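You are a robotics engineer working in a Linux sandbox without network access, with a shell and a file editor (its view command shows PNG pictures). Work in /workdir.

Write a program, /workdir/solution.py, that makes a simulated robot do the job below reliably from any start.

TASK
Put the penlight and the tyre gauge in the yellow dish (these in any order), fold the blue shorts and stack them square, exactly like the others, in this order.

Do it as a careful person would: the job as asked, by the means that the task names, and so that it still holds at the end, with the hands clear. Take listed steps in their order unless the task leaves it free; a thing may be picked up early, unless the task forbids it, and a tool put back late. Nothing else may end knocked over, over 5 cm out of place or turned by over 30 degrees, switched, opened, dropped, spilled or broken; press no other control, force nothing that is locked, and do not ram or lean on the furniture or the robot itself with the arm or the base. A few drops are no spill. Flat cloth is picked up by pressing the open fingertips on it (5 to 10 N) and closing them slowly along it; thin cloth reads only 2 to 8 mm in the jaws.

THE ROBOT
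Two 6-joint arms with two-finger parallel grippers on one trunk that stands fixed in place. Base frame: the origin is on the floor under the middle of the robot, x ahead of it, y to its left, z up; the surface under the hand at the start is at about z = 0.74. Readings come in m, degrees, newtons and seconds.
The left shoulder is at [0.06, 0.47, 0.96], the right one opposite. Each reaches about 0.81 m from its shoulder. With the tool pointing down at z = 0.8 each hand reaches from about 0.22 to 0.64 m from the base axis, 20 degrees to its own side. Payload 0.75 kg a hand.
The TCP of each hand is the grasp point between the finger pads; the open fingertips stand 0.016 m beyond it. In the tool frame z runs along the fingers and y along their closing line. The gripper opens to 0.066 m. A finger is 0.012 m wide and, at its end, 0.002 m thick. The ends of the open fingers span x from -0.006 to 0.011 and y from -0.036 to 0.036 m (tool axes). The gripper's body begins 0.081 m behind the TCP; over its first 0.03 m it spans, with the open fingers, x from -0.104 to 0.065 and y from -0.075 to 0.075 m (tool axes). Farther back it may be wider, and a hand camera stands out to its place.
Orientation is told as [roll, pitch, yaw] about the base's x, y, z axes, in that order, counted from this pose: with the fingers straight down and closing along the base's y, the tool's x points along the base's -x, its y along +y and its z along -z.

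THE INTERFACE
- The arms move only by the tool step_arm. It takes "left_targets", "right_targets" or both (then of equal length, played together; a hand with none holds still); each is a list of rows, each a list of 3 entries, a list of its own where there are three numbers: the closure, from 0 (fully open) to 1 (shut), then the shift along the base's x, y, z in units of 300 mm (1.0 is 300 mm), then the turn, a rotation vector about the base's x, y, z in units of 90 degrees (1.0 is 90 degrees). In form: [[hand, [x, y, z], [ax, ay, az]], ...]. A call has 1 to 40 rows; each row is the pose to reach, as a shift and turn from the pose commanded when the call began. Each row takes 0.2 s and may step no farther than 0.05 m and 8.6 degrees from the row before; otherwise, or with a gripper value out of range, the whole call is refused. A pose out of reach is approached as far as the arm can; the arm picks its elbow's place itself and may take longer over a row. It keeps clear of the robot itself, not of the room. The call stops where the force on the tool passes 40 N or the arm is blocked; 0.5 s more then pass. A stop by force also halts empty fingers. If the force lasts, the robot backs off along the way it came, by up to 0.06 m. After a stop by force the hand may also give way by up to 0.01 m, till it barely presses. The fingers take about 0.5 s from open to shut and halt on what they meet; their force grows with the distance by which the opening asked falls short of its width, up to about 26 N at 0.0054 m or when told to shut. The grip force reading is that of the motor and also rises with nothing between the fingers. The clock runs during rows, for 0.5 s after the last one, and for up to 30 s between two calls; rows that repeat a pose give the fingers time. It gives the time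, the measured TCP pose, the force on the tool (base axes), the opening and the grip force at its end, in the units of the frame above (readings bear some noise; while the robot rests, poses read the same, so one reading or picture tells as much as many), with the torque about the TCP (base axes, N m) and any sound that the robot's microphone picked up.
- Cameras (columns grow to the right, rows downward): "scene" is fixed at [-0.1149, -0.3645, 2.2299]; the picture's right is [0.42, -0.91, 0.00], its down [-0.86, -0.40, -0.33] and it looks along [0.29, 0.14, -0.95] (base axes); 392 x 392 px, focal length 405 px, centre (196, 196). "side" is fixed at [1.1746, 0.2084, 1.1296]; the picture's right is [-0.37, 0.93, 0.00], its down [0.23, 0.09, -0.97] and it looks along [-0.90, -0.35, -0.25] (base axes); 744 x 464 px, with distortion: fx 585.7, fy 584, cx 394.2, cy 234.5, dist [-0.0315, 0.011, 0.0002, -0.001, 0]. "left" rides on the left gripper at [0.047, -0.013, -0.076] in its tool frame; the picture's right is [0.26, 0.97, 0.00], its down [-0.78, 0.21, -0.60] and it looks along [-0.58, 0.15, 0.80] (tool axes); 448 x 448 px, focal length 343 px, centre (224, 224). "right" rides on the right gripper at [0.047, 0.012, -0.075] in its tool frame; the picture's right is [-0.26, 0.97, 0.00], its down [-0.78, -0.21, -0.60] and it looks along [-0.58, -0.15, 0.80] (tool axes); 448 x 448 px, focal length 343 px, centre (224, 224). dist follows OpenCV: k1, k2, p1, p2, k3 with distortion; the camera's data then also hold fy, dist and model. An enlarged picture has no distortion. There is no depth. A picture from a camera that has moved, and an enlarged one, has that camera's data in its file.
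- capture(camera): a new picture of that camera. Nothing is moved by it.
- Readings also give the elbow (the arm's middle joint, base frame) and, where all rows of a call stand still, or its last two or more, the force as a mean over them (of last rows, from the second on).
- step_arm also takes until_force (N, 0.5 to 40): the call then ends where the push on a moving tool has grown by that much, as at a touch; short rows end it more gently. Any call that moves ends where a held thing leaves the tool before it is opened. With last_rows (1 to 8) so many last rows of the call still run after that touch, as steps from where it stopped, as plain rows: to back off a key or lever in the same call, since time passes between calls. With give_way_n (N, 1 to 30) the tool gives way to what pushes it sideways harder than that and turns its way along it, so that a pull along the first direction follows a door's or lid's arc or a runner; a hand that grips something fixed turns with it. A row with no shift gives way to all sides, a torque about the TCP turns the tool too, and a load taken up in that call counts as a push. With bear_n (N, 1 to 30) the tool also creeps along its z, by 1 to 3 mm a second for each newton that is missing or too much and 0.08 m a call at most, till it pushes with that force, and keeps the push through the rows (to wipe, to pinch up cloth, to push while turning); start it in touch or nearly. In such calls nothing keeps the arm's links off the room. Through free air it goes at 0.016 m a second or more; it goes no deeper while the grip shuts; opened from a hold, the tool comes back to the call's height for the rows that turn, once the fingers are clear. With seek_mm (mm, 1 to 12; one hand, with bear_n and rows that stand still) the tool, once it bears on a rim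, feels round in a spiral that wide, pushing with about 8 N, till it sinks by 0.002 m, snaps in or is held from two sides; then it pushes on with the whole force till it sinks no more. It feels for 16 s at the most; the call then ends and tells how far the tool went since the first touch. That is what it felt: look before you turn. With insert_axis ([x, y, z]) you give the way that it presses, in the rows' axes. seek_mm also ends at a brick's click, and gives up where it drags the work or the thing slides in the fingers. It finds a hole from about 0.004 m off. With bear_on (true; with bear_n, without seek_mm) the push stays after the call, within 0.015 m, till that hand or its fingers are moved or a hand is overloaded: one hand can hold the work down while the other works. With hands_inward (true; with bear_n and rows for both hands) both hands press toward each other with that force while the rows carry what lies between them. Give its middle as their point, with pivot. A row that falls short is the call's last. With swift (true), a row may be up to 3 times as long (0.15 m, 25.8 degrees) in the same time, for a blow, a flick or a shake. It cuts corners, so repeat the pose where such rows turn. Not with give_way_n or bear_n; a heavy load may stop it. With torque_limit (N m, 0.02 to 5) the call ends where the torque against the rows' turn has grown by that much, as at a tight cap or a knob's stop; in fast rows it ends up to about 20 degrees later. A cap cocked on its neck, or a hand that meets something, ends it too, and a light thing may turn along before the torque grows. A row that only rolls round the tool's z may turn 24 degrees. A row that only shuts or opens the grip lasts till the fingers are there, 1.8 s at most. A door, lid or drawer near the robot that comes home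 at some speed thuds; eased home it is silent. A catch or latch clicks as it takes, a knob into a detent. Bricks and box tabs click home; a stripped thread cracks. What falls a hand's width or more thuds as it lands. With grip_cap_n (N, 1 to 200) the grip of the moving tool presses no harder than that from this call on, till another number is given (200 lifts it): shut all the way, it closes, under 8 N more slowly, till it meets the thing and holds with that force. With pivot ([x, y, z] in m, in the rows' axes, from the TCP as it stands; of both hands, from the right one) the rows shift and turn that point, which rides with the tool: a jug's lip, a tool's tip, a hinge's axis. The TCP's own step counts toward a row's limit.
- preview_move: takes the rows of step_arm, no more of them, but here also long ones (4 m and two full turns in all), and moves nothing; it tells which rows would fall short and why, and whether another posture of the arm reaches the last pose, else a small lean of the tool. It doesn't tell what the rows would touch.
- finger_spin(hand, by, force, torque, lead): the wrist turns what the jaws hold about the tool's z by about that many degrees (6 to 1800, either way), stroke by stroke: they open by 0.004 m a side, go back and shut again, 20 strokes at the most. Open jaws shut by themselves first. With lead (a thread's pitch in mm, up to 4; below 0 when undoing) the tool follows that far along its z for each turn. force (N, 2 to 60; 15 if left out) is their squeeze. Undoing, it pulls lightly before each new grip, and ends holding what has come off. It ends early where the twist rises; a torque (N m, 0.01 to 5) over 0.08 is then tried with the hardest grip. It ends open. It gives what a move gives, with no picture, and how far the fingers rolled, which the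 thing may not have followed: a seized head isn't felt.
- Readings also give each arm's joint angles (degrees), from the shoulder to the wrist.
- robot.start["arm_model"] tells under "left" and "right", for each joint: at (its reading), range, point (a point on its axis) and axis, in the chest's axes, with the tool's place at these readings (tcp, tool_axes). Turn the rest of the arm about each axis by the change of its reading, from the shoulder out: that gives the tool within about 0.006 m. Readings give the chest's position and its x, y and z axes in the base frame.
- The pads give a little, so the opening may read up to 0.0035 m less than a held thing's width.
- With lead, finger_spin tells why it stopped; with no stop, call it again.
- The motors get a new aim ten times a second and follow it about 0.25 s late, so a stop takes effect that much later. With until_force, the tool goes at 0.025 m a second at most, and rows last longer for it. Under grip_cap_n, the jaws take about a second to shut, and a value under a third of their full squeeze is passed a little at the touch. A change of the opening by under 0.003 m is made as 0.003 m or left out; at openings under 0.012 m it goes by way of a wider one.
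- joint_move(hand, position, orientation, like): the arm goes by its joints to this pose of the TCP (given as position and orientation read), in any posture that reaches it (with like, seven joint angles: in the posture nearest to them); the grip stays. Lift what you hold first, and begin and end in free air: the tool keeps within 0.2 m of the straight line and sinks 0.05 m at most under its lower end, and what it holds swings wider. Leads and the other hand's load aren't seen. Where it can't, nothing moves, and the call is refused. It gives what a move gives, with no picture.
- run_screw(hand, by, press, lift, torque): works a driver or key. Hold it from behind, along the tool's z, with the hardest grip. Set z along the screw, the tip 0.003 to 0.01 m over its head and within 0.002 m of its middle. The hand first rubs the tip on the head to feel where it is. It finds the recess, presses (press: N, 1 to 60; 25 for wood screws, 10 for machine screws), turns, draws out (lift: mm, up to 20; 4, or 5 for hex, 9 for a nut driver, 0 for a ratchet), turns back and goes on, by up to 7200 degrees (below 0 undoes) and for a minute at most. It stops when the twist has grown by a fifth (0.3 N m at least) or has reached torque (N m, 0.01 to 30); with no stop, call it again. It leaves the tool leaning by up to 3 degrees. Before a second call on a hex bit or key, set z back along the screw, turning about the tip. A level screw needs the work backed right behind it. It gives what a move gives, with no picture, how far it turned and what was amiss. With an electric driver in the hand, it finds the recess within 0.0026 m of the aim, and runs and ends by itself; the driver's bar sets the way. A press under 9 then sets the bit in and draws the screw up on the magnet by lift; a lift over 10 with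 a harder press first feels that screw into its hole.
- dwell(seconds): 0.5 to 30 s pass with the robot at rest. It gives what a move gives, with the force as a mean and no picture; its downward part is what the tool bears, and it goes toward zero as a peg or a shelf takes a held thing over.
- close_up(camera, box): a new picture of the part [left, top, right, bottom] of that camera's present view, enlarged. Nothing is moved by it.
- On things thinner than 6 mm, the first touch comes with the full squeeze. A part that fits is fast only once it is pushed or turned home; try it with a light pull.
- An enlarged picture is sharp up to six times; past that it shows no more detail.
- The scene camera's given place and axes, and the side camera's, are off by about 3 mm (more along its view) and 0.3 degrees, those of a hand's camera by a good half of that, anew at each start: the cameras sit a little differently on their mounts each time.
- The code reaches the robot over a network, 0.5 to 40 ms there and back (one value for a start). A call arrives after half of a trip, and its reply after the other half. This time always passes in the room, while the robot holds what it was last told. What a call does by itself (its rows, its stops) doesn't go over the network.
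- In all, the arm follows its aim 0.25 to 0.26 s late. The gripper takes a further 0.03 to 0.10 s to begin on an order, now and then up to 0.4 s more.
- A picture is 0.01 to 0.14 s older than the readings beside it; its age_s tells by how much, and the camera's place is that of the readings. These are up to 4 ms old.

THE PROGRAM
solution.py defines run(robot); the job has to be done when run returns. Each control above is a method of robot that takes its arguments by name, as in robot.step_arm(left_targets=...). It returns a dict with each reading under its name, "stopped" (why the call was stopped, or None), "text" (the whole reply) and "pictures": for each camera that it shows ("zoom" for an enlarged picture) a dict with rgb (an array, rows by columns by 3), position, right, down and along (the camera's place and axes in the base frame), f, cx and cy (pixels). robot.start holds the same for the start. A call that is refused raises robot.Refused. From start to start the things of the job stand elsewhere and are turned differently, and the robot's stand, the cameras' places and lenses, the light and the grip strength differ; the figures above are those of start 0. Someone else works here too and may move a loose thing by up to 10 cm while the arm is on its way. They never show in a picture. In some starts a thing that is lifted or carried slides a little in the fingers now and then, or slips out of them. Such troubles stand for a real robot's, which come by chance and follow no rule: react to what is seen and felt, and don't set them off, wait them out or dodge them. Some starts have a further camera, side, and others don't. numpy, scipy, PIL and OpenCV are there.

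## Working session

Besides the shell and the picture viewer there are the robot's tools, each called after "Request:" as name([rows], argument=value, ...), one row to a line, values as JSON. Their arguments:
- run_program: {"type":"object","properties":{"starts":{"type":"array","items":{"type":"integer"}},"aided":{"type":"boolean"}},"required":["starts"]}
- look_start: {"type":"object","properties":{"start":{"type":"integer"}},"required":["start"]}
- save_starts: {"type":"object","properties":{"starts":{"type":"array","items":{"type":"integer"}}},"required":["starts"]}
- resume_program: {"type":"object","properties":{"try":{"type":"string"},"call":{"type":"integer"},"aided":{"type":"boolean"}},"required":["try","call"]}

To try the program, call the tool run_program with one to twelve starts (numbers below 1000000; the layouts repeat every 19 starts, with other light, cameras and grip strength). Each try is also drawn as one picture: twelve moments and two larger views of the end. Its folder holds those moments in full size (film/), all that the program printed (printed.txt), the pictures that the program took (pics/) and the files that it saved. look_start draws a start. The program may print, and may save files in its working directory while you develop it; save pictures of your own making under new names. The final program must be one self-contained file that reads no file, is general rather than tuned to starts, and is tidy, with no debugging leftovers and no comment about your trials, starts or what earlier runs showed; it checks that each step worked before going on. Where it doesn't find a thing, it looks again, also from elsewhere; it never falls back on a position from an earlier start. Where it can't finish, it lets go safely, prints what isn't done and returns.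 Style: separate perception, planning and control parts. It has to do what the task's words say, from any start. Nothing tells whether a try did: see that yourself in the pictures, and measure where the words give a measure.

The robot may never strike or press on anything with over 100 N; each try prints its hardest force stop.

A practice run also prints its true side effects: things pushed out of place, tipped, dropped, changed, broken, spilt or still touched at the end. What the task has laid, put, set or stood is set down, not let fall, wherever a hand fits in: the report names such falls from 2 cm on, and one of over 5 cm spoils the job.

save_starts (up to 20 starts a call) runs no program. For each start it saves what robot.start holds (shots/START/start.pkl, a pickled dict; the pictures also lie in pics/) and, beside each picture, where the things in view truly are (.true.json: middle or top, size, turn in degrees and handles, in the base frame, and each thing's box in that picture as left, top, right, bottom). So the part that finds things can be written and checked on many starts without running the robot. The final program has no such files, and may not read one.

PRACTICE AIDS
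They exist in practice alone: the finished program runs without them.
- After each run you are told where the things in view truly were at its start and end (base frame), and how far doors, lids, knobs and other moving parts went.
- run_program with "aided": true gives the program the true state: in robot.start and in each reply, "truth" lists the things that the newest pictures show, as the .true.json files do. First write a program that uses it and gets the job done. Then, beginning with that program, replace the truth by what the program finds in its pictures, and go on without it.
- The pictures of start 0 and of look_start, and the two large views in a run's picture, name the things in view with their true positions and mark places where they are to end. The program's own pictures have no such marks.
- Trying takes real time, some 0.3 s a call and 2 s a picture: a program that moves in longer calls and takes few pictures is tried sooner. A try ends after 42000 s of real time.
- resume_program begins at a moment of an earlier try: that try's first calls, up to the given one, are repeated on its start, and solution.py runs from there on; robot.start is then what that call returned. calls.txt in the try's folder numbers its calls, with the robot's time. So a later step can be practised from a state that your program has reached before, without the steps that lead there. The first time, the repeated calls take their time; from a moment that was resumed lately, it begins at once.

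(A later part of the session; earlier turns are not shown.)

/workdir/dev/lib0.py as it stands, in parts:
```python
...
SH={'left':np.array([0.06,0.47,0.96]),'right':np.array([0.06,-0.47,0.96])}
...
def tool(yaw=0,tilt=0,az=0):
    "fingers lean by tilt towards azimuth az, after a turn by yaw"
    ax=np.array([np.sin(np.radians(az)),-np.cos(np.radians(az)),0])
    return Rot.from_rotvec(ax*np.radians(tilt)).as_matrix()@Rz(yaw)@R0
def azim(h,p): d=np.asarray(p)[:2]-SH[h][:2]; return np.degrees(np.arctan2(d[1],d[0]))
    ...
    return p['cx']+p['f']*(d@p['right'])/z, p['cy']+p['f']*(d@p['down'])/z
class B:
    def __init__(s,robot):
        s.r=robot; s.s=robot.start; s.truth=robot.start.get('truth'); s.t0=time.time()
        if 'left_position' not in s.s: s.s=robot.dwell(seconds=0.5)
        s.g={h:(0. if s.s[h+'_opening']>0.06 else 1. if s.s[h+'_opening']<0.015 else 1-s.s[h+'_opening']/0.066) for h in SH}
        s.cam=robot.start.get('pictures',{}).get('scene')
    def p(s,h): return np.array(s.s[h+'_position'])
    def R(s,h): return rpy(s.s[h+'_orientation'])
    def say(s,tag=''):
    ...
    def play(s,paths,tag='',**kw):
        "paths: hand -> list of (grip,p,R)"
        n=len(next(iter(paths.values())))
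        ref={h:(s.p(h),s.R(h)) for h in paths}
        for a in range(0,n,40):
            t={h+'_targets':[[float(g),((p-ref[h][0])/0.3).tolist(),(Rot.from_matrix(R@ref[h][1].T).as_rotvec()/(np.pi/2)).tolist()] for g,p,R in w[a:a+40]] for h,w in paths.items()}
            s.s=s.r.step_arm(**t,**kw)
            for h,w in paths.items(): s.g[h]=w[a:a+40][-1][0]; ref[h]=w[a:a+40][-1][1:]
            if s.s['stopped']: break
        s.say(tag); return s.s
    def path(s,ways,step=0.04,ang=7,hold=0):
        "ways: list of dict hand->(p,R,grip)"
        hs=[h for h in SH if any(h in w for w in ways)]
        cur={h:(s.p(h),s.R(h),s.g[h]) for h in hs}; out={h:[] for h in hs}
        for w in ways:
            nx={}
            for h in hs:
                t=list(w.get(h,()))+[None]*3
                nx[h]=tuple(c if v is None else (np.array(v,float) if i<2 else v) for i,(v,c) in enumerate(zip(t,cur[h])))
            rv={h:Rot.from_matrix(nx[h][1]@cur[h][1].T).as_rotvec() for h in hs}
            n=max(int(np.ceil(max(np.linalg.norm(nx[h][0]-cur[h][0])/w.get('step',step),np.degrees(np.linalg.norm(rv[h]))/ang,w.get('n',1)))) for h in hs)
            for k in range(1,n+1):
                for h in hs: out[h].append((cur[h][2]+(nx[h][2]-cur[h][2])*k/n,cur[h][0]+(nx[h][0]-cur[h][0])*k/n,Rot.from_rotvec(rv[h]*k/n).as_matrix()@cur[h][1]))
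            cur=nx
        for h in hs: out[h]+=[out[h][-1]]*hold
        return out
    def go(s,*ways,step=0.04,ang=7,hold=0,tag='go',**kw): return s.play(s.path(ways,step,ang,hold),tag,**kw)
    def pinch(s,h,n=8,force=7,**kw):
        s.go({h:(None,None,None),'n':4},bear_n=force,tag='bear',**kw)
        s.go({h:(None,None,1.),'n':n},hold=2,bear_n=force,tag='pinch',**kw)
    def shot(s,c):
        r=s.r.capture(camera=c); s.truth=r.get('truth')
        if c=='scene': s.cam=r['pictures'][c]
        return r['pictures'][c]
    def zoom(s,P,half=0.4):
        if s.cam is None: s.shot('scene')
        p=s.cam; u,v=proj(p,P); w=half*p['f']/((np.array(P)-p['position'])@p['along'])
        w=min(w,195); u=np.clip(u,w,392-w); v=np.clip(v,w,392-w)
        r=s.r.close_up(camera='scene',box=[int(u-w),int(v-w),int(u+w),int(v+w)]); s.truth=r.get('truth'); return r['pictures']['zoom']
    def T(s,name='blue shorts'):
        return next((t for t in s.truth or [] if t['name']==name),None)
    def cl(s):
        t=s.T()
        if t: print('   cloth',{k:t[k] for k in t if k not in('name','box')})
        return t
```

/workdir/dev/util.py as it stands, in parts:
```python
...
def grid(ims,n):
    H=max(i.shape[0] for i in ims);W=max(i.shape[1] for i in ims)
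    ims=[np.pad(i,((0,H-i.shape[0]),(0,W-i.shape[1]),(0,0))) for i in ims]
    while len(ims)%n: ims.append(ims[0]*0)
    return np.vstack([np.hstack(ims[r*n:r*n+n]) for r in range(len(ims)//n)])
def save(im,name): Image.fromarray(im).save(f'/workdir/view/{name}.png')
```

View /workdir/view/a.png

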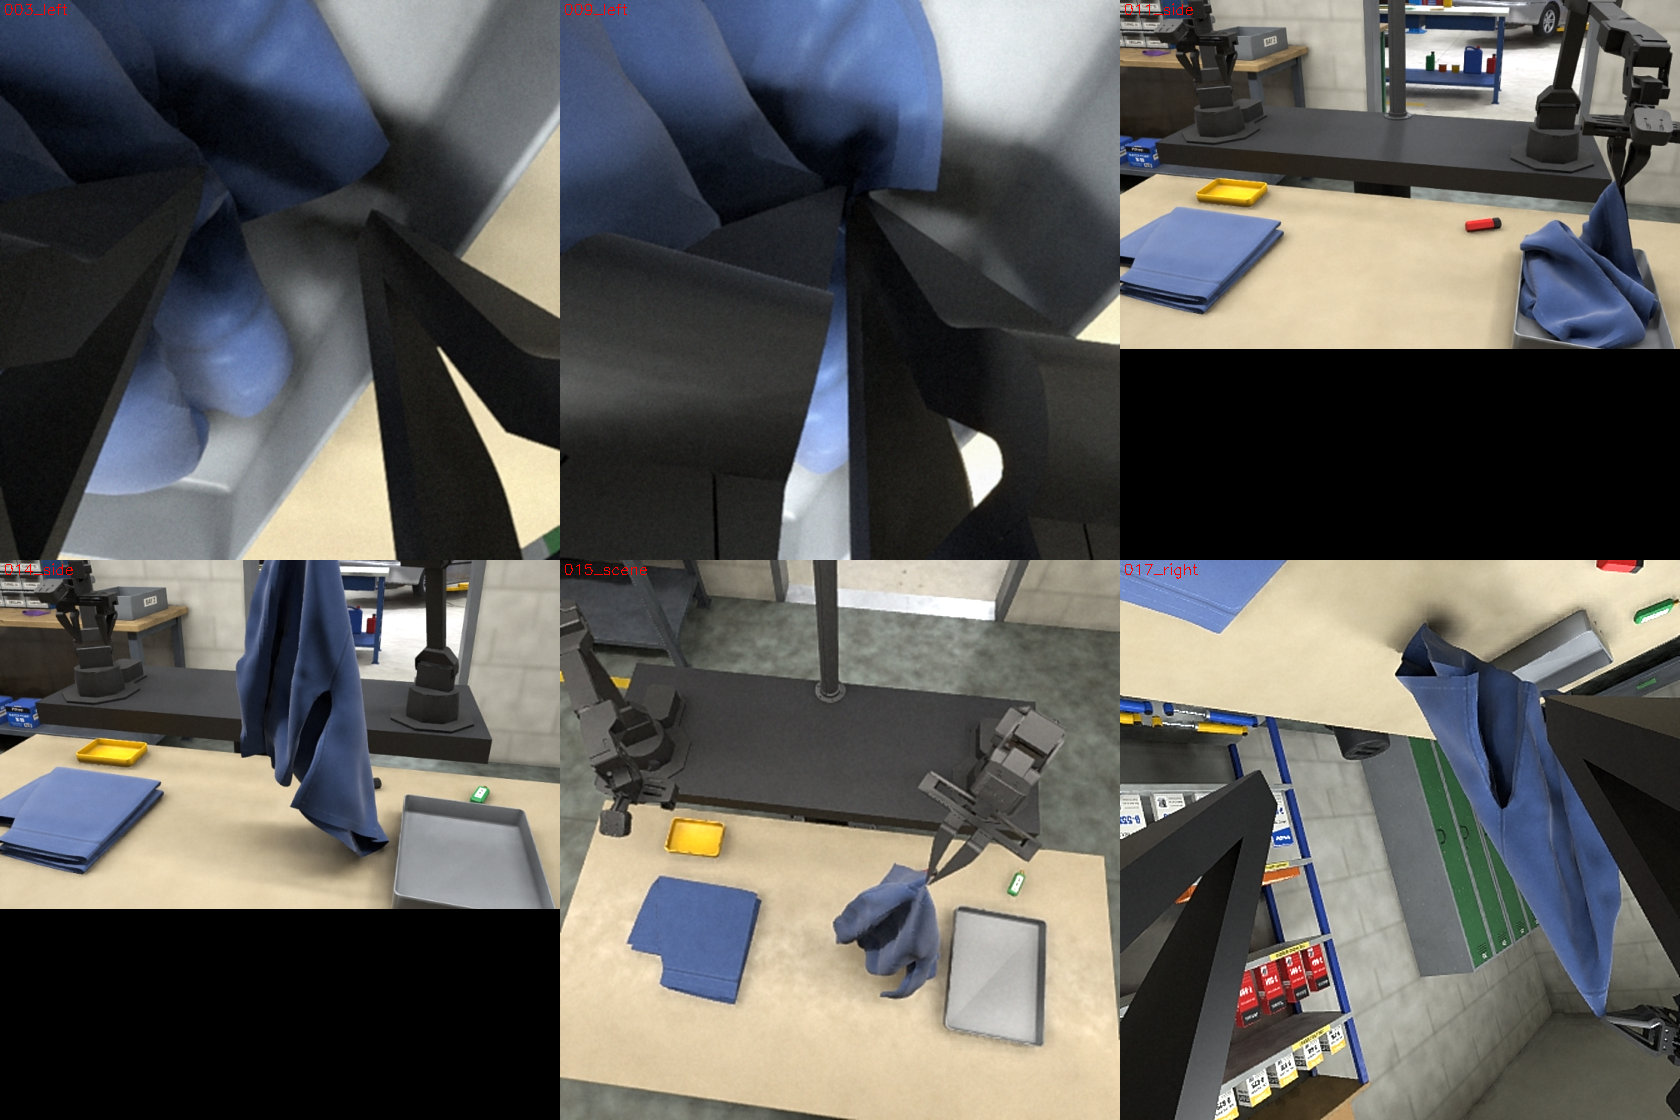

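```bash
cd /workdir; cut -c1-330 runs/003_start1/printed.txt; cat runs/003_start1/calls.txt; ls runs
```

```text
   cloth {'centre': [0.513, 0.505, 0.777], 'corners': [[0.41, 0.565, 0.745], [0.434, 0.416, 0.777], [0.66, 0.459, 0.746], [0.641, 0.579, 0.747]], 'top_z': 0.859, 'own_corners': [[0.5, 0.46, 0.745], [0.63, 0.462, 0.745], [0.635, 0.566, 0.75], [0.488, 0.6, 0.746]], 'lies_open': 0.18, 'neck': [0.59, 0.521, 0.745]}
[2.9 rt2] go stop=None | l [0.492 0.585 0.849] [-0.2, 0.6, -0.1] F[-2.5, -0.5, 1.2] o0.0389 g0.0 | r [ 0.303 -0.297  1.055] [0.5, 0.4, -0.1] F[2.1, 2.0, 1.5] o0.0659 g0.0
[3.8 rt6] go stop=None | l [0.501 0.59  0.784] [0.0, -0.8, -0.2] F[0.9, 0.6, 2.6] o0.0389 g0.0 | r [ 0.303 -0.297  1.055] [0.5, 0.4, -0.2] F[2.1, 2.2, 1.6] o0.0659 g0.1
[5.4 rt24] go stop=stopped in row 6 (left hand): the force on the tool changed by as much as was asked; the commanded pose now lies on the row's line, as far along as the tool got | l [0.501 0.589 0.768] [-0.1, -1.4, -0.1] F[0.6, 0.7, 2.0] o0.0389 g0.2 | r [ 0.302 -0.297  1.055] [0.5, 0.5, -0.2] F[-0.2, 0.6, -0.2] o0.0659 g0.1
    >> stopped in row 6 (left hand): the force on the tool changed by as much as was asked; the commanded pose now lies on the row's line, as far along as the tool got
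[6.7 rt39] bear stop=None | l [0.504 0.589 0.768] [0.0, -2.2, 0.0] F[-2.0, -1.1, 5.1] o0.0389 g0.1 | r [ 0.302 -0.297  1.055] [0.5, 0.5, -0.2] F[-0.8, 0.6, 0.6] o0.0659 g0.1
[14.4 rt120] pinch stop=None | l [0.506 0.589 0.764] [0.2, -2.4, -0.2] F[-2.2, -1.5, 8.8] o0.0026 g6.2 | r [ 0.302 -0.298  1.055] [0.5, 0.5, -0.2] F[-0.4, -0.3, -0.3] o0.0659 g0.0
[16.3 rt141] go stop=None | l [0.495 0.54  0.976] [-0.3, 0.5, -0.3] F[1.1, -0.1, -2.3] o0.0022 g4.6 | r [ 0.302 -0.298  1.055] [0.5, 0.5, -0.2] F[-0.2, -0.2, 0.3] o0.0659 g0.1
   cloth {'centre': [0.502, 0.5, 0.791], 'corners': [[0.396, 0.575, 0.779], [0.422, 0.412, 0.793], [0.669, 0.476, 0.746], [0.607, 0.596, 0.752]], 'top_z': 0.968, 'own_corners': [[0.5, 0.462, 0.745], [0.639, 0.471, 0.745], [0.611, 0.586, 0.748], [0.487, 0.552, 0.948]], 'lies_open': 0.19, 'neck': [0.513, 0.603, 0.76]}
[19.7 rt160] go stop=None | l [0.491 0.234 1.392] [-3.2, -64.0, -26.8] F[-1.0, 1.0, -3.9] o0.0022 g4.6 | r [ 0.302 -0.298  1.055] [0.5, 0.5, -0.2] F[0.3, 0.3, 0.0] o0.0659 g0.0
    >> left hand out of reach, approached as far as the arm can: row 14 (row 14: the arm is stretched; short by 0.018 m and 2.0 degrees)
   cloth {'centre': [0.508, 0.226, 1.049], 'corners': [[0.371, 0.216, 1.049], [0.51, 0.105, 1.065], [0.629, 0.248, 0.876], [0.513, 0.374, 0.755]], 'top_z': 1.386, 'own_corners': [[0.516, 0.115, 0.91], [0.514, 0.363, 0.741], [0.404, 0.25, 1.054], [0.478, 0.237, 1.353]], 'lies_open': 0.15, 'neck': [0.413, 0.231, 1.164]}
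[22.4 rt171] go stop=None | l [0.49  0.234 1.393] [-3.4, -64.2, -26.6] F[-0.2, 0.7, -1.4] o0.0022 g4.5 | r [ 0.302 -0.35   1.101] [1.1, -49.9, 59.3] F[2.0, 1.1, 1.9] o0.0659 g0.1
   cloth {'centre': [0.502, 0.223, 1.048], 'corners': [[0.418, 0.278, 0.91], [0.466, 0.082, 0.889], [0.619, 0.136, 0.795], [0.594, 0.312, 1.054]], 'top_z': 1.388, 'own_corners': [[0.431, 0.236, 0.903], [0.6, 0.174, 0.742], [0.591, 0.265, 1.056], [0.504, 0.245, 1.357]], 'lies_open': 0.14, 'neck': [0.561, 0.286, 1.17]}
1 2.9 s step_arm
2 3.8 s step_arm
3 3.8 s capture
4 5.4 s step_arm
5 6.7 s step_arm
6 14.4 s step_arm
7 14.4 s capture
8 16.3 s step_arm
9 16.3 s capture
10 19.7 s step_arm
11 19.7 s capture
12 19.7 s capture
13 22.4 s step_arm
14 22.4 s capture
002_start1
003_start1
```

View /workdir/runs/003_start1/film.png

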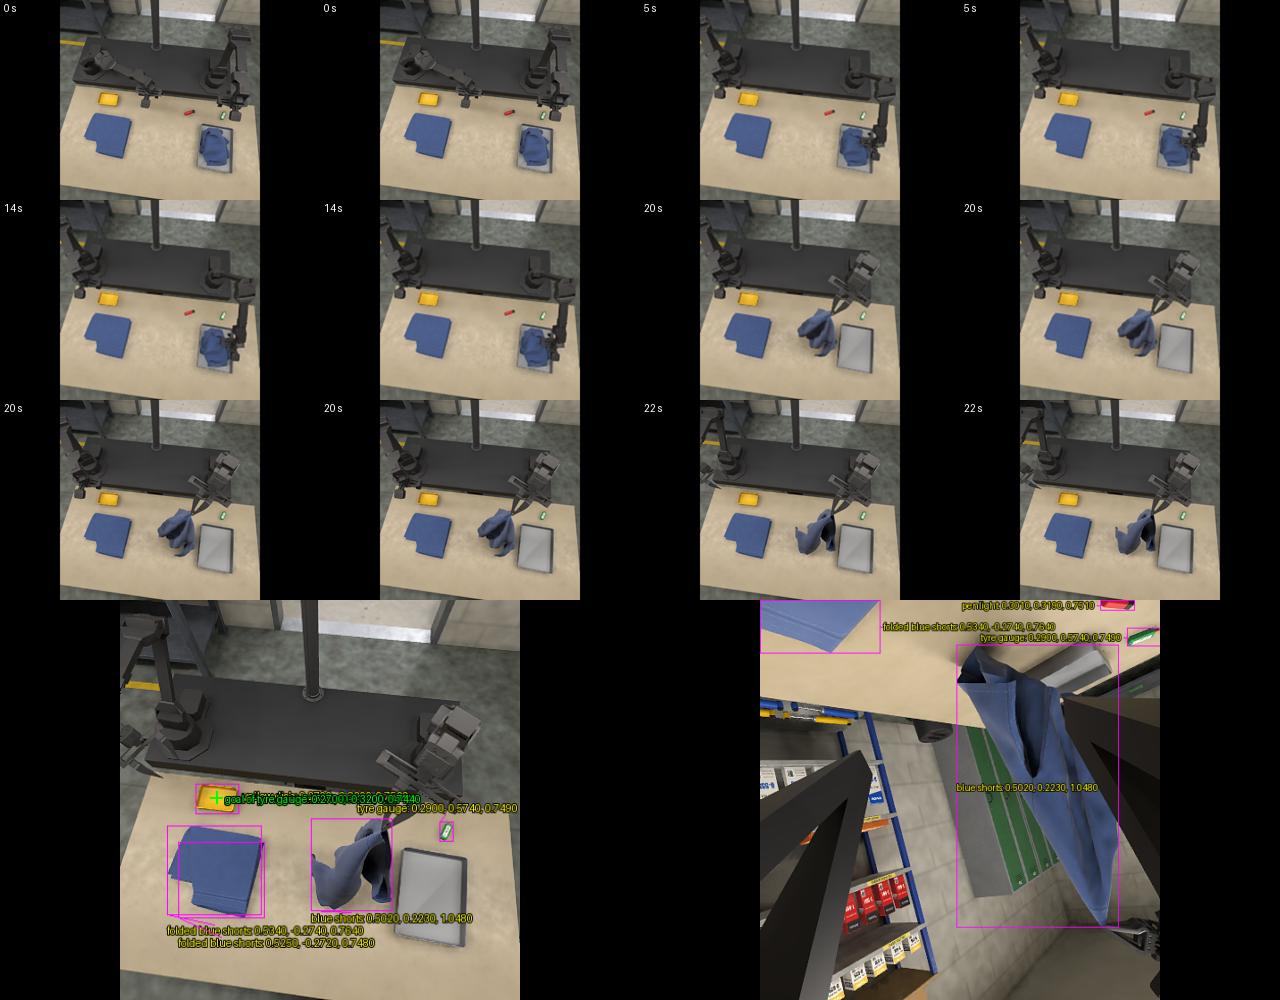

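```bash
cd /workdir/dev; python3 - <<'E'
s=open('lib0.py').read()
s=s.replace("class B:","""def margin(h,p,R):
    "smallest slack (degrees, or reach in units of 2 mm) of the arm at this pose"
    w=np.asarray(p)-0.2*R[:,2]-SH[h]; r=np.hypot(w[0],w[1]); d=np.hypot(r,w[2])
    if d>0.6059: return (0.6-d)/0.002
    a=np.arctan2(r,w[2]); a1=a-np.arccos(np.clip((0.306**2+d*d-0.09)/(2*0.306*d),-1,1))
    f=np.array([r-0.306*np.sin(a1),w[2]-0.306*np.cos(a1)])/0.3
    f3=np.array([f[0]*w[0]/r,f[0]*w[1]/r,f[1]])
    bend=np.degrees(np.arccos(np.clip(f3@R[:,2],-1,1)))
    q2=np.degrees(a1)-11.3; q4=np.degrees(np.arctan2(f[0],f[1]))-q2
    return min((0.603-d)/0.002,70-q2,q2+104,178-q4,126-bend)
def nat(h,p,yaw=None,az=None,tmin=0,m=5):
    "the most upright tool that reaches p; closing line tangential unless yaw is given"
    az=azim(h,p) if az is None else az
    for t in range(tmin,125,2):
        R=tool(az if yaw is None else yaw,t,az)
        if margin(h,p,R)>m: return R
    print('UNREACHABLE',h,p); return tool(az if yaw is None else yaw,80,az)
class B:""")
s=s.replace("s.cam=robot.start.get('pictures',{}).get('scene')","s.cam=robot.start.get('pictures',{}).get('scene'); s.c={h:(s.p(h),s.R(h)) for h in SH}")
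s=s.replace("ref={h:(s.p(h),s.R(h)) for h in paths}","ref=s.c")
s=s.replace("            if s.s['stopped']: break\n","""            if s.s['stopped'] or 'out of reach' in s.s['text']:
                for h in paths: ref[h]=(s.p(h),s.R(h))
                break
""")
s=s.replace("cur={h:(s.p(h),s.R(h),s.g[h]) for h in hs}","cur={h:(*s.c[h],s.g[h]) for h in hs}")
a=s.index("    def pinch");b=s.index("    def shot")
s=s[:a]+'''    def pinch(s,T,g0=0.4,deep=0.017,n=6,up=0.05):
        "T: hand -> (point on the surface, R)"
        tip={h:np.array(p,float)-0.016*R[:,2] for h,(p,R) in T.items()}
        s.go({h:(tip[h]+[0,0,up],T[h][1],g0) for h in T},tag='over')
        for h in T: tip[h][:2]+=0.5*(s.c[h][0]-s.p(h))[:2]*0
        s.go({**{h:(tip[h]+[0,0,0.005],) for h in T},'step':0.025},{**{h:(tip[h]-[0,0,deep],) for h in T},'step':0.011},tag='press')
        s.go({**{h:(tip[h]-[0,0,deep-0.003],None,1.) for h in T},'n':n},tag='shut')
'''+s[b:]
open('lib0.py','w').write(s)
E
cat > e2.py <<'E'
def run(robot):
    b=B(robot); t=b.cl()
    tr=b.T('grey laundry tray'); dish=b.T('yellow dish inside')['top']
    oc=np.array(t['own_corners']); c=np.array(t['centre'])
    v=c-oc[3]; v[2]=0; D=oc[3]+0.012*v/np.linalg.norm(v)
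    yc=(oc[3][1]-0.09+dish[1]+0.1)/2
    yc=np.clip(yc,-0.1,0.1)
    print('yc',yc)
    b.go({'left':([D[0],D[1],0.9],tool(0),0.4),'right':([0.3,-0.4,1.05],tool(0))})
    b.pinch({'left':(D,nat('left',D+[0,0,0.02]))})
    P1=np.array([D[0],D[1]-0.05,1.1]); P2=np.array([0.52,0.2,1.38]);P3=np.array([0.56,yc+0.05,1.25])
    b.go({'left':(P1,nat('left',P1))},{'left':(P2,nat('left',P2))},step=0.048,ang=8,hold=2)
    b.shot('side'); b.zoom([0.5,0.15,1.0],0.35); b.cl()
    P4=np.array([0.42,yc+0.1,0.98]); P5=np.array([0.3,yc+0.17,0.80])
    b.go({'left':(P3,nat('left',P3))},{'left':(P4,nat('left',P4))},{'left':(P5,nat('left',P5))},step=0.04,ang=8)
    b.zoom([0.5,yc,0.75],0.35); b.shot('side'); b.cl()
E
cat lib0.py e2.py > ../solution.py; python3 -c "
exec(open('lib0.py').read())
for p in ([0.52,0.2,1.38],[0.56,0.1,1.25],[0.56,-0.05,1.25],[0.42,0,0.98],[0.3,0.1,0.8],[0.8,0.47,0.78],[0.84,0.47,1.05]):
    R=nat('left',p); print(p,np.degrees(np.arccos(-R[2,2])))
"
```

```text
[0.52, 0.2, 1.38] 72.0
[0.56, 0.1, 1.25] 61.999999999999986
[0.56, -0.05, 1.25] 94.0
[0.42, 0, 0.98] 12.000000000000018
[0.3, 0.1, 0.8] 0.0
UNREACHABLE left [0.8, 0.47, 0.78]
[0.8, 0.47, 0.78] 80.0
[0.84, 0.47, 1.05] 84.0
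```

Request:
run_program(starts=[12,2,16,7], aided=true)

```text
start 12: the program ran to its end; ended at 18 s after 10 calls; force stops 0; side effects: work shorts is still touched; picture: runs/004_start12/film.png
truly, at the start (base frame, m): penlight middle [0.296, 0.483, 0.751], turned 156.0 degrees; yellow dish inside top [0.32, -0.47, 0.744], turned -90.0 degrees; tyre gauge middle [0.33, 0.408, 0.749], turned -32.0 degrees; blue shorts middle [0.556, 0.4, 0.777], its own corners (two of the hem, then the upper outer ends) [[0.535, 0.359, 0.745], [0.663, 0.337, 0.745], [0.686, 0.439, 0.75], [0.548, 0.498, 0.746]], the middle of its top edge [0.634, 0.402, 0.745], 18% lying open; grey laundry tray middle [0.577, 0.402, 0.762], turned -14.0 degrees
truly, at the end (base frame, m): penlight middle [0.296, 0.483, 0.751], turned 156.0 degrees; yellow dish inside top [0.32, -0.47, 0.744], turned -90.0 degrees; tyre gauge middle [0.33, 0.408, 0.749], turned -32.0 degrees; blue shorts middle [0.489, 0.104, 0.763], its own corners (two of the hem, then the upper outer ends) [[0.48, 0.055, 0.741], [0.6, 0.12, 0.741], [0.584, 0.05, 0.791], [0.298, 0.19, 0.775]], the middle of its top edge [0.449, 0.119, 0.782], 26% lying open; yellow dish middle [0.32, -0.47, 0.752], turned -90.0 degrees; grey laundry tray middle [0.578, 0.402, 0.762], turned -14.0 degrees; folded blue shorts middle [0.597, -0.401, 0.764], turned -83.0 degrees; folded blue shorts middle [0.59, -0.399, 0.748], turned -86.0 degrees
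   cloth {'centre': [0.556, 0.4, 0.777], 'corners': [[0.461, 0.328, 0.777], [0.692, 0.329, 0.746], [0.695, 0.451, 0.747], [0.466, 0.478, 0.745]], 'top_z': 0.859, 'own_corners': [[0.535, 0.359, 0.745], [0.663, 0.337, 0.745], [0.686, 0.439, 0.75], [0.548, 0.498, 0.746]], 'lies_open': 0.18, 'neck': [0.634, 0.402, 0.745]}
yc 0.01900000000000003
[2.8 rt2] go stop=None | l [0.543 0.485 0.899] [-0.1, 0.7, -0.2] F[-5.2, 0.2, -0.3] o0.0392 g0.1 | r [ 0.304 -0.4    1.06 ] [0.7, 0.2, 0.1] F[3.2, 0.9, 1.2] o0.0661 g0.2
[3.9 rt5] over stop=None | l [0.549 0.486 0.815] [-0.2, -0.4, 1.2] F[1.8, 0.0, 1.5] o0.0392 g0.0 | r [ 0.304 -0.402  1.06 ] [0.7, 0.3, 0.0] F[3.6, 1.4, 1.5] o0.0661 g0.1
[5.5 rt19] press stop=None | l [0.553 0.487 0.764] [-0.3, -1.9, 1.6] F[-6.1, -1.7, 19.3] o0.0386 g0.0 | r [ 0.303 -0.402  1.06 ] [0.7, 0.3, 0.0] F[3.0, 1.4, 1.0] o0.0661 g0.1
[8.4 rt48] shut stop=None | l [0.555 0.485 0.763] [-0.2, -2.3, 1.6] F[0.7, -1.2, 14.3] o0.0042 g32.5 | r [ 0.303 -0.402  1.059] [0.7, 0.4, 0.0] F[2.3, 0.8, 1.1] o0.0661 g0.1
[12.9 rt79] go stop=None | l [0.524 0.197 1.373] [-0.7, -70.7, -29.6] F[-3.8, 2.6, -7.2] o0.0039 g32.9 | r [ 0.302 -0.402  1.059] [0.7, 0.5, -0.1] F[1.3, 0.9, 0.6] o0.0661 g0.1
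   cloth {'centre': [0.528, 0.185, 1.067], 'corners': [[0.424, 0.208, 0.923], [0.528, 0.06, 0.894], [0.65, 0.218, 1.075], [0.461, 0.263, 1.065]], 'top_z': 1.387, 'own_corners': [[0.433, 0.217, 0.917], [0.547, 0.148, 0.744], [0.637, 0.183, 1.068], [0.536, 0.186, 1.366]], 'lies_open': 0.12, 'neck': [0.601, 0.219, 1.217]}
[17.6 rt113] go stop=None | l [0.3   0.193 0.796] [0.0, 0.8, -49.1] F[2.8, -2.8, -0.8] o0.0039 g33.0 | r [ 0.302 -0.402  1.059] [0.7, 0.5, -0.1] F[1.7, 0.4, -0.3] o0.0661 g0.0
   cloth {'centre': [0.489, 0.104, 0.763], 'corners': [[0.304, 0.148, 0.768], [0.627, -0.05, 0.741], [0.619, 0.17, 0.748], [0.283, 0.218, 0.764]], 'top_z': 0.813, 'own_corners': [[0.48, 0.055, 0.741], [0.6, 0.12, 0.741], [0.584, 0.05, 0.791], [0.298, 0.19, 0.775]], 'lies_open': 0.26, 'neck': [0.449, 0.119, 0.782]}

start 2: the program ran to its end; ended at 17 s after 10 calls; force stops 0; side effects: work shorts is still touched; picture: runs/004_start2/film.png
truly, at the start (base frame, m): penlight middle [0.461, 0.478, 0.751], turned 80.0 degrees; yellow dish inside top [0.42, -0.37, 0.744], turned -90.0 degrees; tyre gauge middle [0.399, 0.481, 0.749], turned -108.0 degrees; blue shorts middle [0.644, 0.415, 0.777], its own corners (two of the hem, then the upper outer ends) [[0.632, 0.37, 0.745], [0.762, 0.375, 0.745], [0.764, 0.48, 0.75], [0.617, 0.51, 0.746]], the middle of its top edge [0.72, 0.434, 0.745], 18% lying open; grey laundry tray middle [0.665, 0.421, 0.762], turned -2.0 degrees
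truly, at the end (base frame, m): penlight middle [0.461, 0.478, 0.751], turned 80.0 degrees; yellow dish inside top [0.42, -0.37, 0.744], turned -90.0 degrees; tyre gauge middle [0.399, 0.481, 0.749], turned -108.0 degrees; blue shorts middle [0.488, 0.138, 0.759], its own corners (two of the hem, then the upper outer ends) [[0.464, 0.09, 0.742], [0.712, 0.057, 0.742], [0.572, 0.284, 0.767], [0.298, 0.259, 0.766]], the middle of its top edge [0.406, 0.27, 0.742], 36% lying open; yellow dish middle [0.42, -0.37, 0.752], turned -90.0 degrees; grey laundry tray middle [0.666, 0.425, 0.762], turned -2.0 degrees
   cloth {'centre': [0.644, 0.415, 0.777], 'corners': [[0.54, 0.473, 0.745], [0.567, 0.325, 0.777], [0.792, 0.374, 0.746], [0.77, 0.493, 0.747]], 'top_z': 0.859, 'own_corners': [[0.632, 0.37, 0.745], [0.762, 0.375, 0.745], [0.764, 0.48, 0.75], [0.617, 0.51, 0.746]], 'lies_open': 0.18, 'neck': [0.72, 0.434, 0.745]}
yc 0.07500000000000002
[2.8 rt2] go stop=None | l [0.619 0.497 0.899] [0.0, -0.1, -0.1] F[-6.4, -1.0, -0.4] o0.04 g0.1 | r [ 0.303 -0.399  1.059] [0.7, 0.3, 0.1] F[3.5, 1.0, 0.8] o0.066 g0.1
[3.9 rt5] over stop=None | l [0.62  0.498 0.815] [-0.1, -0.2, 2.8] F[0.2, 1.0, 1.0] o0.04 g0.1 | r [ 0.303 -0.401  1.059] [0.7, 0.4, -0.1] F[3.8, 1.1, 1.8] o0.066 g0.0
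[5.4 rt18] press stop=None | l [0.626 0.494 0.763] [-0.2, -1.9, 2.6] F[-1.3, -3.4, 21.0] o0.0391 g0.1 | r [ 0.303 -0.401  1.059] [0.7, 0.4, -0.1] F[2.0, 0.9, 0.5] o0.066 g0.0
[8.9 rt46] shut stop=stopped in row 5 (left hand): the held thing left the tool; the commanded pose is now the measured one | l [0.626 0.499 0.762] [-0.1, -2.0, 3.0] F[0.9, 1.2, 6.5] o0.006 g0.0 | r [ 0.302 -0.401  1.059] [0.8, 0.5, -0.1] F[0.0, -1.2, -0.1] o0.066 g0.0
    >> stopped in row 5 (left hand): the held thing left the tool; the commanded pose is now the measured one
[13.3 rt73] go stop=None | l [0.533 0.199 1.378] [-1.1, -71.6, -29.1] F[0.8, 0.9, -0.7] o0.0025 g30.7 | r [ 0.303 -0.401  1.059] [0.8, 0.5, -0.1] F[0.2, 0.7, 0.1] o0.066 g0.1
   cloth {'centre': [0.524, 0.199, 1.064], 'corners': [[0.379, 0.243, 1.067], [0.439, 0.114, 1.017], [0.631, 0.18, 0.842], [0.629, 0.288, 0.763]], 'top_z': 1.398, 'own_corners': [[0.439, 0.125, 0.921], [0.62, 0.281, 0.755], [0.404, 0.258, 1.102], [0.54, 0.206, 1.347]], 'lies_open': 0.14, 'neck': [0.468, 0.246, 1.166]}
[17.4 rt99] go stop=None | l [0.307 0.245 0.812] [-0.1, -1.2, -42.6] F[1.6, -1.1, 0.9] o0.0025 g31.1 | r [ 0.303 -0.401  1.059] [0.8, 0.5, -0.1] F[-0.4, 0.0, -0.2] o0.066 g0.0
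   cloth {'centre': [0.488, 0.138, 0.759], 'corners': [[0.271, 0.227, 0.78], [0.553, -0.056, 0.751], [0.726, 0.056, 0.745], [0.575, 0.289, 0.749]], 'top_z': 0.814, 'own_corners': [[0.464, 0.09, 0.742], [0.712, 0.057, 0.742], [0.572, 0.284, 0.767], [0.298, 0.259, 0.767]], 'lies_open': 0.36, 'neck': [0.406, 0.27, 0.742]}

start 16: the program ran to its end; ended at 17 s after 10 calls; force stops 0; side effects: work shorts is still touched; picture: runs/004_start16/film.png
truly, at the start (base frame, m): penlight middle [0.319, 0.287, 0.751], turned 78.0 degrees; yellow dish inside top [0.32, -0.47, 0.744], turned -90.0 degrees; tyre gauge middle [0.319, 0.458, 0.749], turned 155.0 degrees; blue shorts middle [0.55, 0.32, 0.777], its own corners (two of the hem, then the upper outer ends) [[0.558, 0.274, 0.745], [0.674, 0.334, 0.745], [0.632, 0.429, 0.75], [0.486, 0.395, 0.746]], the middle of its top edge [0.611, 0.369, 0.745], 18% lying open; grey laundry tray middle [0.566, 0.334, 0.762], turned 23.0 degrees
truly, at the end (base frame, m): penlight middle [0.319, 0.287, 0.751], turned 78.0 degrees; yellow dish inside top [0.32, -0.47, 0.744], turned -90.0 degrees; tyre gauge middle [0.319, 0.458, 0.749], turned 155.0 degrees; blue shorts middle [0.514, 0.086, 0.759], its own corners (two of the hem, then the upper outer ends) [[0.598, -0.053, 0.756], [0.627, 0.246, 0.761], [0.393, 0.029, 0.741], [0.287, 0.169, 0.77]], the middle of its top edge [0.357, 0.09, 0.742], 39% lying open; yellow dish middle [0.32, -0.47, 0.752], turned -90.0 degrees; grey laundry tray middle [0.566, 0.335, 0.762], turned 23.0 degrees; folded blue shorts middle [0.546, -0.534, 0.764], turned -78.0 degrees; folded blue shorts middle [0.541, -0.529, 0.748], turned -80.0 degrees
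   cloth {'centre': [0.55, 0.32, 0.777], 'corners': [[0.431, 0.329, 0.745], [0.518, 0.206, 0.778], [0.702, 0.345, 0.746], [0.631, 0.444, 0.747]], 'top_z': 0.859, 'own_corners': [[0.558, 0.274, 0.745], [0.674, 0.334, 0.745], [0.632, 0.429, 0.75], [0.486, 0.395, 0.746]], 'lies_open': 0.18, 'neck': [0.611, 0.369, 0.745]}
yc -0.03249999999999996
[2.9 rt2] go stop=None | l [0.487 0.387 0.9  ] [0.2, 0.5, 0.1] F[-2.7, 0.8, 0.5] o0.0401 g0.0 | r [ 0.304 -0.396  1.056] [0.6, 0.2, 0.0] F[4.0, 0.0, 0.7] o0.066 g0.0
[4.0 rt5] over stop=None | l [0.494 0.385 0.816] [0.0, -0.6, -10.9] F[0.5, -1.3, 1.2] o0.0401 g0.1 | r [ 0.303 -0.398  1.057] [0.8, 0.1, 0.0] F[3.8, 1.0, 1.0] o0.066 g0.1
[5.5 rt18] press stop=None | l [0.499 0.384 0.763] [0.0, -2.1, -11.4] F[-3.5, 0.6, 20.4] o0.0398 g0.1 | r [ 0.303 -0.398  1.056] [0.8, 0.2, -0.1] F[2.5, 1.2, 1.1] o0.066 g0.0
[7.2 rt33] shut stop=stopped in row 3 (left hand): the held thing left the tool; the commanded pose is now the measured one | l [0.5   0.38  0.764] [-0.6, -2.3, -10.9] F[0.2, -1.0, 6.0] o0.0109 g1.4 | r [ 0.303 -0.398  1.056] [0.9, 0.2, -0.1] F[-0.4, -0.3, 0.5] o0.066 g0.1
    >> stopped in row 3 (left hand): the held thing left the tool; the commanded pose is now the measured one
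[11.7 rt60] go stop=None | l [0.528 0.198 1.377] [0.1, -71.2, -30.1] F[-3.7, 2.3, -6.9] o0.0024 g24.3 | r [ 0.303 -0.398  1.056] [0.9, 0.2, -0.1] F[-1.0, 0.2, 1.2] o0.066 g0.0
   cloth {'centre': [0.538, 0.199, 1.057], 'corners': [[0.388, 0.166, 1.046], [0.524, 0.103, 0.91], [0.668, 0.258, 0.786], [0.571, 0.335, 0.858]], 'top_z': 1.383, 'own_corners': [[0.531, 0.146, 0.911], [0.638, 0.258, 0.757], [0.424, 0.186, 1.081], [0.515, 0.206, 1.335]], 'lies_open': 0.15, 'neck': [0.429, 0.176, 1.159]}
[16.7 rt93] go stop=None | l [0.304 0.143 0.794] [0.0, 1.3, -53.9] F[4.1, -3.0, -2.6] o0.0024 g24.0 | r [ 0.303 -0.399  1.056] [0.9, 0.3, -0.1] F[0.4, 0.1, 0.3] o0.066 g0.0
   cloth {'centre': [0.514, 0.086, 0.759], 'corners': [[0.283, 0.164, 0.777], [0.486, -0.102, 0.749], [0.708, 0.125, 0.754], [0.623, 0.275, 0.778]], 'top_z': 0.805, 'own_corners': [[0.598, -0.052, 0.756], [0.627, 0.246, 0.761], [0.393, 0.029, 0.741], [0.287, 0.169, 0.77]], 'lies_open': 0.39, 'neck': [0.357, 0.09, 0.742]}

start 7: the program ran to its end; ended at 22 s after 10 calls; force stops 0; side effects: work shorts is still touched; picture: runs/004_start7/film.png
truly, at the start (base frame, m): penlight middle [0.384, 0.471, 0.751], turned -126.0 degrees; yellow dish inside top [0.37, -0.52, 0.744], turned -90.0 degrees; tyre gauge middle [0.381, 0.287, 0.749], turned 149.0 degrees; blue shorts middle [0.6, 0.296, 0.777], its own corners (two of the hem, then the upper outer ends) [[0.58, 0.254, 0.745], [0.709, 0.236, 0.745], [0.73, 0.338, 0.75], [0.59, 0.394, 0.746]], the middle of its top edge [0.678, 0.3, 0.745], 18% lying open; grey laundry tray middle [0.621, 0.298, 0.762], turned -12.0 degrees
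truly, at the end (base frame, m): penlight middle [0.384, 0.471, 0.751], turned -126.0 degrees; yellow dish inside top [0.37, -0.52, 0.744], turned -90.0 degrees; tyre gauge middle [0.381, 0.287, 0.749], turned 149.0 degrees; blue shorts middle [0.495, 0.046, 0.761], its own corners (two of the hem, then the upper outer ends) [[0.492, -0.008, 0.742], [0.656, 0.132, 0.768], [0.567, 0.118, 0.768], [0.299, 0.118, 0.77]], the middle of its top edge [0.422, 0.142, 0.747], 34% lying open; yellow dish middle [0.37, -0.52, 0.752], turned -90.0 degrees; grey laundry tray middle [0.621, 0.298, 0.762], turned -12.0 degrees; folded blue shorts middle [0.584, -0.56, 0.764], turned -93.0 degrees; folded blue shorts middle [0.576, -0.557, 0.748], turned -95.0 degrees
   cloth {'centre': [0.6, 0.296, 0.777], 'corners': [[0.507, 0.221, 0.778], [0.738, 0.229, 0.746], [0.737, 0.35, 0.747], [0.508, 0.372, 0.745]], 'top_z': 0.859, 'own_corners': [[0.58, 0.254, 0.745], [0.709, 0.236, 0.745], [0.73, 0.338, 0.75], [0.59, 0.394, 0.746]], 'lies_open': 0.18, 'neck': [0.678, 0.3, 0.745]}
yc -0.05799999999999998
[3.1 rt2] go stop=None | l [0.584 0.383 0.899] [-0.3, 0.3, -0.1] F[-5.5, 1.5, -0.3] o0.0391 g0.0 | r [ 0.303 -0.402  1.054] [0.7, 0.6, -0.2] F[3.5, 0.7, 1.5] o0.0659 g0.1
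[4.2 rt6] over stop=None | l [0.589 0.382 0.816] [-0.3, -0.4, -9.1] F[0.8, -0.1, 1.7] o0.0391 g0.1 | r [ 0.303 -0.402  1.053] [0.7, 0.7, -0.2] F[3.1, 1.2, 1.1] o0.0659 g0.1
[5.7 rt20] press stop=None | l [0.595 0.381 0.764] [-0.3, -1.9, -9.5] F[-1.2, 0.1, 16.0] o0.0386 g0.1 | r [ 0.303 -0.402  1.053] [0.7, 0.7, -0.2] F[3.0, 0.8, 2.1] o0.0659 g0.1
[13.2 rt94] shut stop=None | l [0.595 0.377 0.763] [-0.5, -2.1, -9.4] F[2.1, -2.6, 15.4] o0.0078 g4.7 | r [ 0.302 -0.402  1.053] [0.7, 0.7, -0.3] F[2.1, 0.2, 0.7] o0.0659 g0.2
[17.3 rt123] go stop=None | l [0.533 0.195 1.36 ] [-1.4, -69.6, -29.4] F[-1.9, 1.5, -5.3] o0.0044 g21.4 | r [ 0.302 -0.402  1.053] [0.8, 0.6, -0.3] F[1.9, -0.1, -0.1] o0.0659 g0.1
   cloth {'centre': [0.55, 0.189, 1.053], 'corners': [[0.486, 0.1, 0.951], [0.654, 0.074, 0.888], [0.663, 0.251, 0.79], [0.484, 0.267, 1.052]], 'top_z': 1.369, 'own_corners': [[0.465, 0.224, 0.902], [0.628, 0.238, 0.746], [0.585, 0.287, 1.057], [0.547, 0.184, 1.351]], 'lies_open': 0.13, 'neck': [0.546, 0.254, 1.206]}
[22.5 rt154] go stop=None | l [0.299 0.117 0.79 ] [-0.4, 1.4, -56.0] F[3.5, -3.9, -1.5] o0.0042 g20.7 | r [ 0.301 -0.402  1.053] [0.8, 0.6, -0.3] F[1.1, 0.7, 0.2] o0.0659 g0.0
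   cloth {'centre': [0.495, 0.046, 0.761], 'corners': [[0.292, 0.149, 0.765], [0.441, -0.076, 0.752], [0.713, 0.008, 0.748], [0.68, 0.16, 0.748]], 'top_z': 0.807, 'own_corners': [[0.492, -0.008, 0.742], [0.656, 0.132, 0.768], [0.567, 0.118, 0.768], [0.299, 0.118, 0.77]], 'lies_open': 0.34, 'neck': [0.422, 0.142, 0.747]}
```

```bash
cd /workdir; ls runs; cut -c1-250 runs/*_start12/printed.txt
```

```text
002_start1
003_start1
004_start12
004_start16
004_start2
004_start7
   cloth {'centre': [0.556, 0.4, 0.777], 'corners': [[0.461, 0.328, 0.777], [0.692, 0.329, 0.746], [0.695, 0.451, 0.747], [0.466, 0.478, 0.745]], 'top_z': 0.859, 'own_corners': [[0.535, 0.359, 0.745], [0.663, 0.337, 0.745], [0.686, 0.439, 0.75], [0.5
yc 0.01900000000000003
[2.8 rt2] go stop=None | l [0.543 0.485 0.899] [-0.1, 0.7, -0.2] F[-5.2, 0.2, -0.3] o0.0392 g0.1 | r [ 0.304 -0.4    1.06 ] [0.7, 0.2, 0.1] F[3.2, 0.9, 1.2] o0.0661 g0.2
[3.9 rt5] over stop=None | l [0.549 0.486 0.815] [-0.2, -0.4, 1.2] F[1.8, 0.0, 1.5] o0.0392 g0.0 | r [ 0.304 -0.402  1.06 ] [0.7, 0.3, 0.0] F[3.6, 1.4, 1.5] o0.0661 g0.1
[5.5 rt19] press stop=None | l [0.553 0.487 0.764] [-0.3, -1.9, 1.6] F[-6.1, -1.7, 19.3] o0.0386 g0.0 | r [ 0.303 -0.402  1.06 ] [0.7, 0.3, 0.0] F[3.0, 1.4, 1.0] o0.0661 g0.1
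[8.4 rt48] shut stop=None | l [0.555 0.485 0.763] [-0.2, -2.3, 1.6] F[0.7, -1.2, 14.3] o0.0042 g32.5 | r [ 0.303 -0.402  1.059] [0.7, 0.4, 0.0] F[2.3, 0.8, 1.1] o0.0661 g0.1
[12.9 rt79] go stop=None | l [0.524 0.197 1.373] [-0.7, -70.7, -29.6] F[-3.8, 2.6, -7.2] o0.0039 g32.9 | r [ 0.302 -0.402  1.059] [0.7, 0.5, -0.1] F[1.3, 0.9, 0.6] o0.0661 g0.1
   cloth {'centre': [0.528, 0.185, 1.067], 'corners': [[0.424, 0.208, 0.923], [0.528, 0.06, 0.894], [0.65, 0.218, 1.075], [0.461, 0.263, 1.065]], 'top_z': 1.387, 'own_corners': [[0.433, 0.217, 0.917], [0.547, 0.148, 0.744], [0.637, 0.183, 1.068], [0.
[17.6 rt113] go stop=None | l [0.3   0.193 0.796] [0.0, 0.8, -49.1] F[2.8, -2.8, -0.8] o0.0039 g33.0 | r [ 0.302 -0.402  1.059] [0.7, 0.5, -0.1] F[1.7, 0.4, -0.3] o0.0661 g0.0
   cloth {'centre': [0.489, 0.104, 0.763], 'corners': [[0.304, 0.148, 0.768], [0.627, -0.05, 0.741], [0.619, 0.17, 0.748], [0.283, 0.218, 0.764]], 'top_z': 0.813, 'own_corners': [[0.48, 0.055, 0.741], [0.6, 0.12, 0.741], [0.584, 0.05, 0.791], [0.298,
```

```bash
cd /workdir/dev; cat > show.py <<'E'
import sys,glob,os
from util import *
run=sys.argv[1]
if run=='last': run=os.path.basename(sorted(glob.glob('/workdir/runs/*'))[-1])[:3]
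ds=[d for r in run.split(',') for d in sorted(glob.glob(f'/workdir/runs/{r}' if 'start' in r else f'/workdir/runs/{r}*'))]
n=int(sys.argv[3]) if len(sys.argv)>3 else 4
S=int(sys.argv[4]) if len(sys.argv)>4 else 392
pat=sys.argv[5] if len(sys.argv)>5 else 'pics/*'
ims=[]
for d in ds:
    fs=[f for f in sorted(glob.glob(d+f'/{pat}.png')) if not os.path.basename(f).startswith(('000','film'))]
    if len(sys.argv)>2 and sys.argv[2]!='all':
        a=sys.argv[2]
        fs=eval('fs['+a+']') if ':' in a else [fs[int(k)] for k in a.split(',') if -len(fs)<=int(k)<len(fs)]
    for f in fs:
        i=np.array(Image.open(f).convert('RGB')); k=S/max(i.shape[:2]); i=cv2.resize(i,None,fx=k,fy=k,interpolation=cv2.INTER_AREA if k<1 else cv2.INTER_CUBIC)
        i=np.clip(i*(245/max(np.percentile(i,98),120)),0,255).astype(np.uint8)
        cv2.putText(i,os.path.basename(d).replace('start','')+' '+os.path.basename(f)[:-4],(3,14),0,0.5,(255,0,0),1); ims.append(i)
save(grid(ims,n),'a'); print(len(ims))
E
python3 show.py 004 1,2,3 3 460
```

```text
12
```

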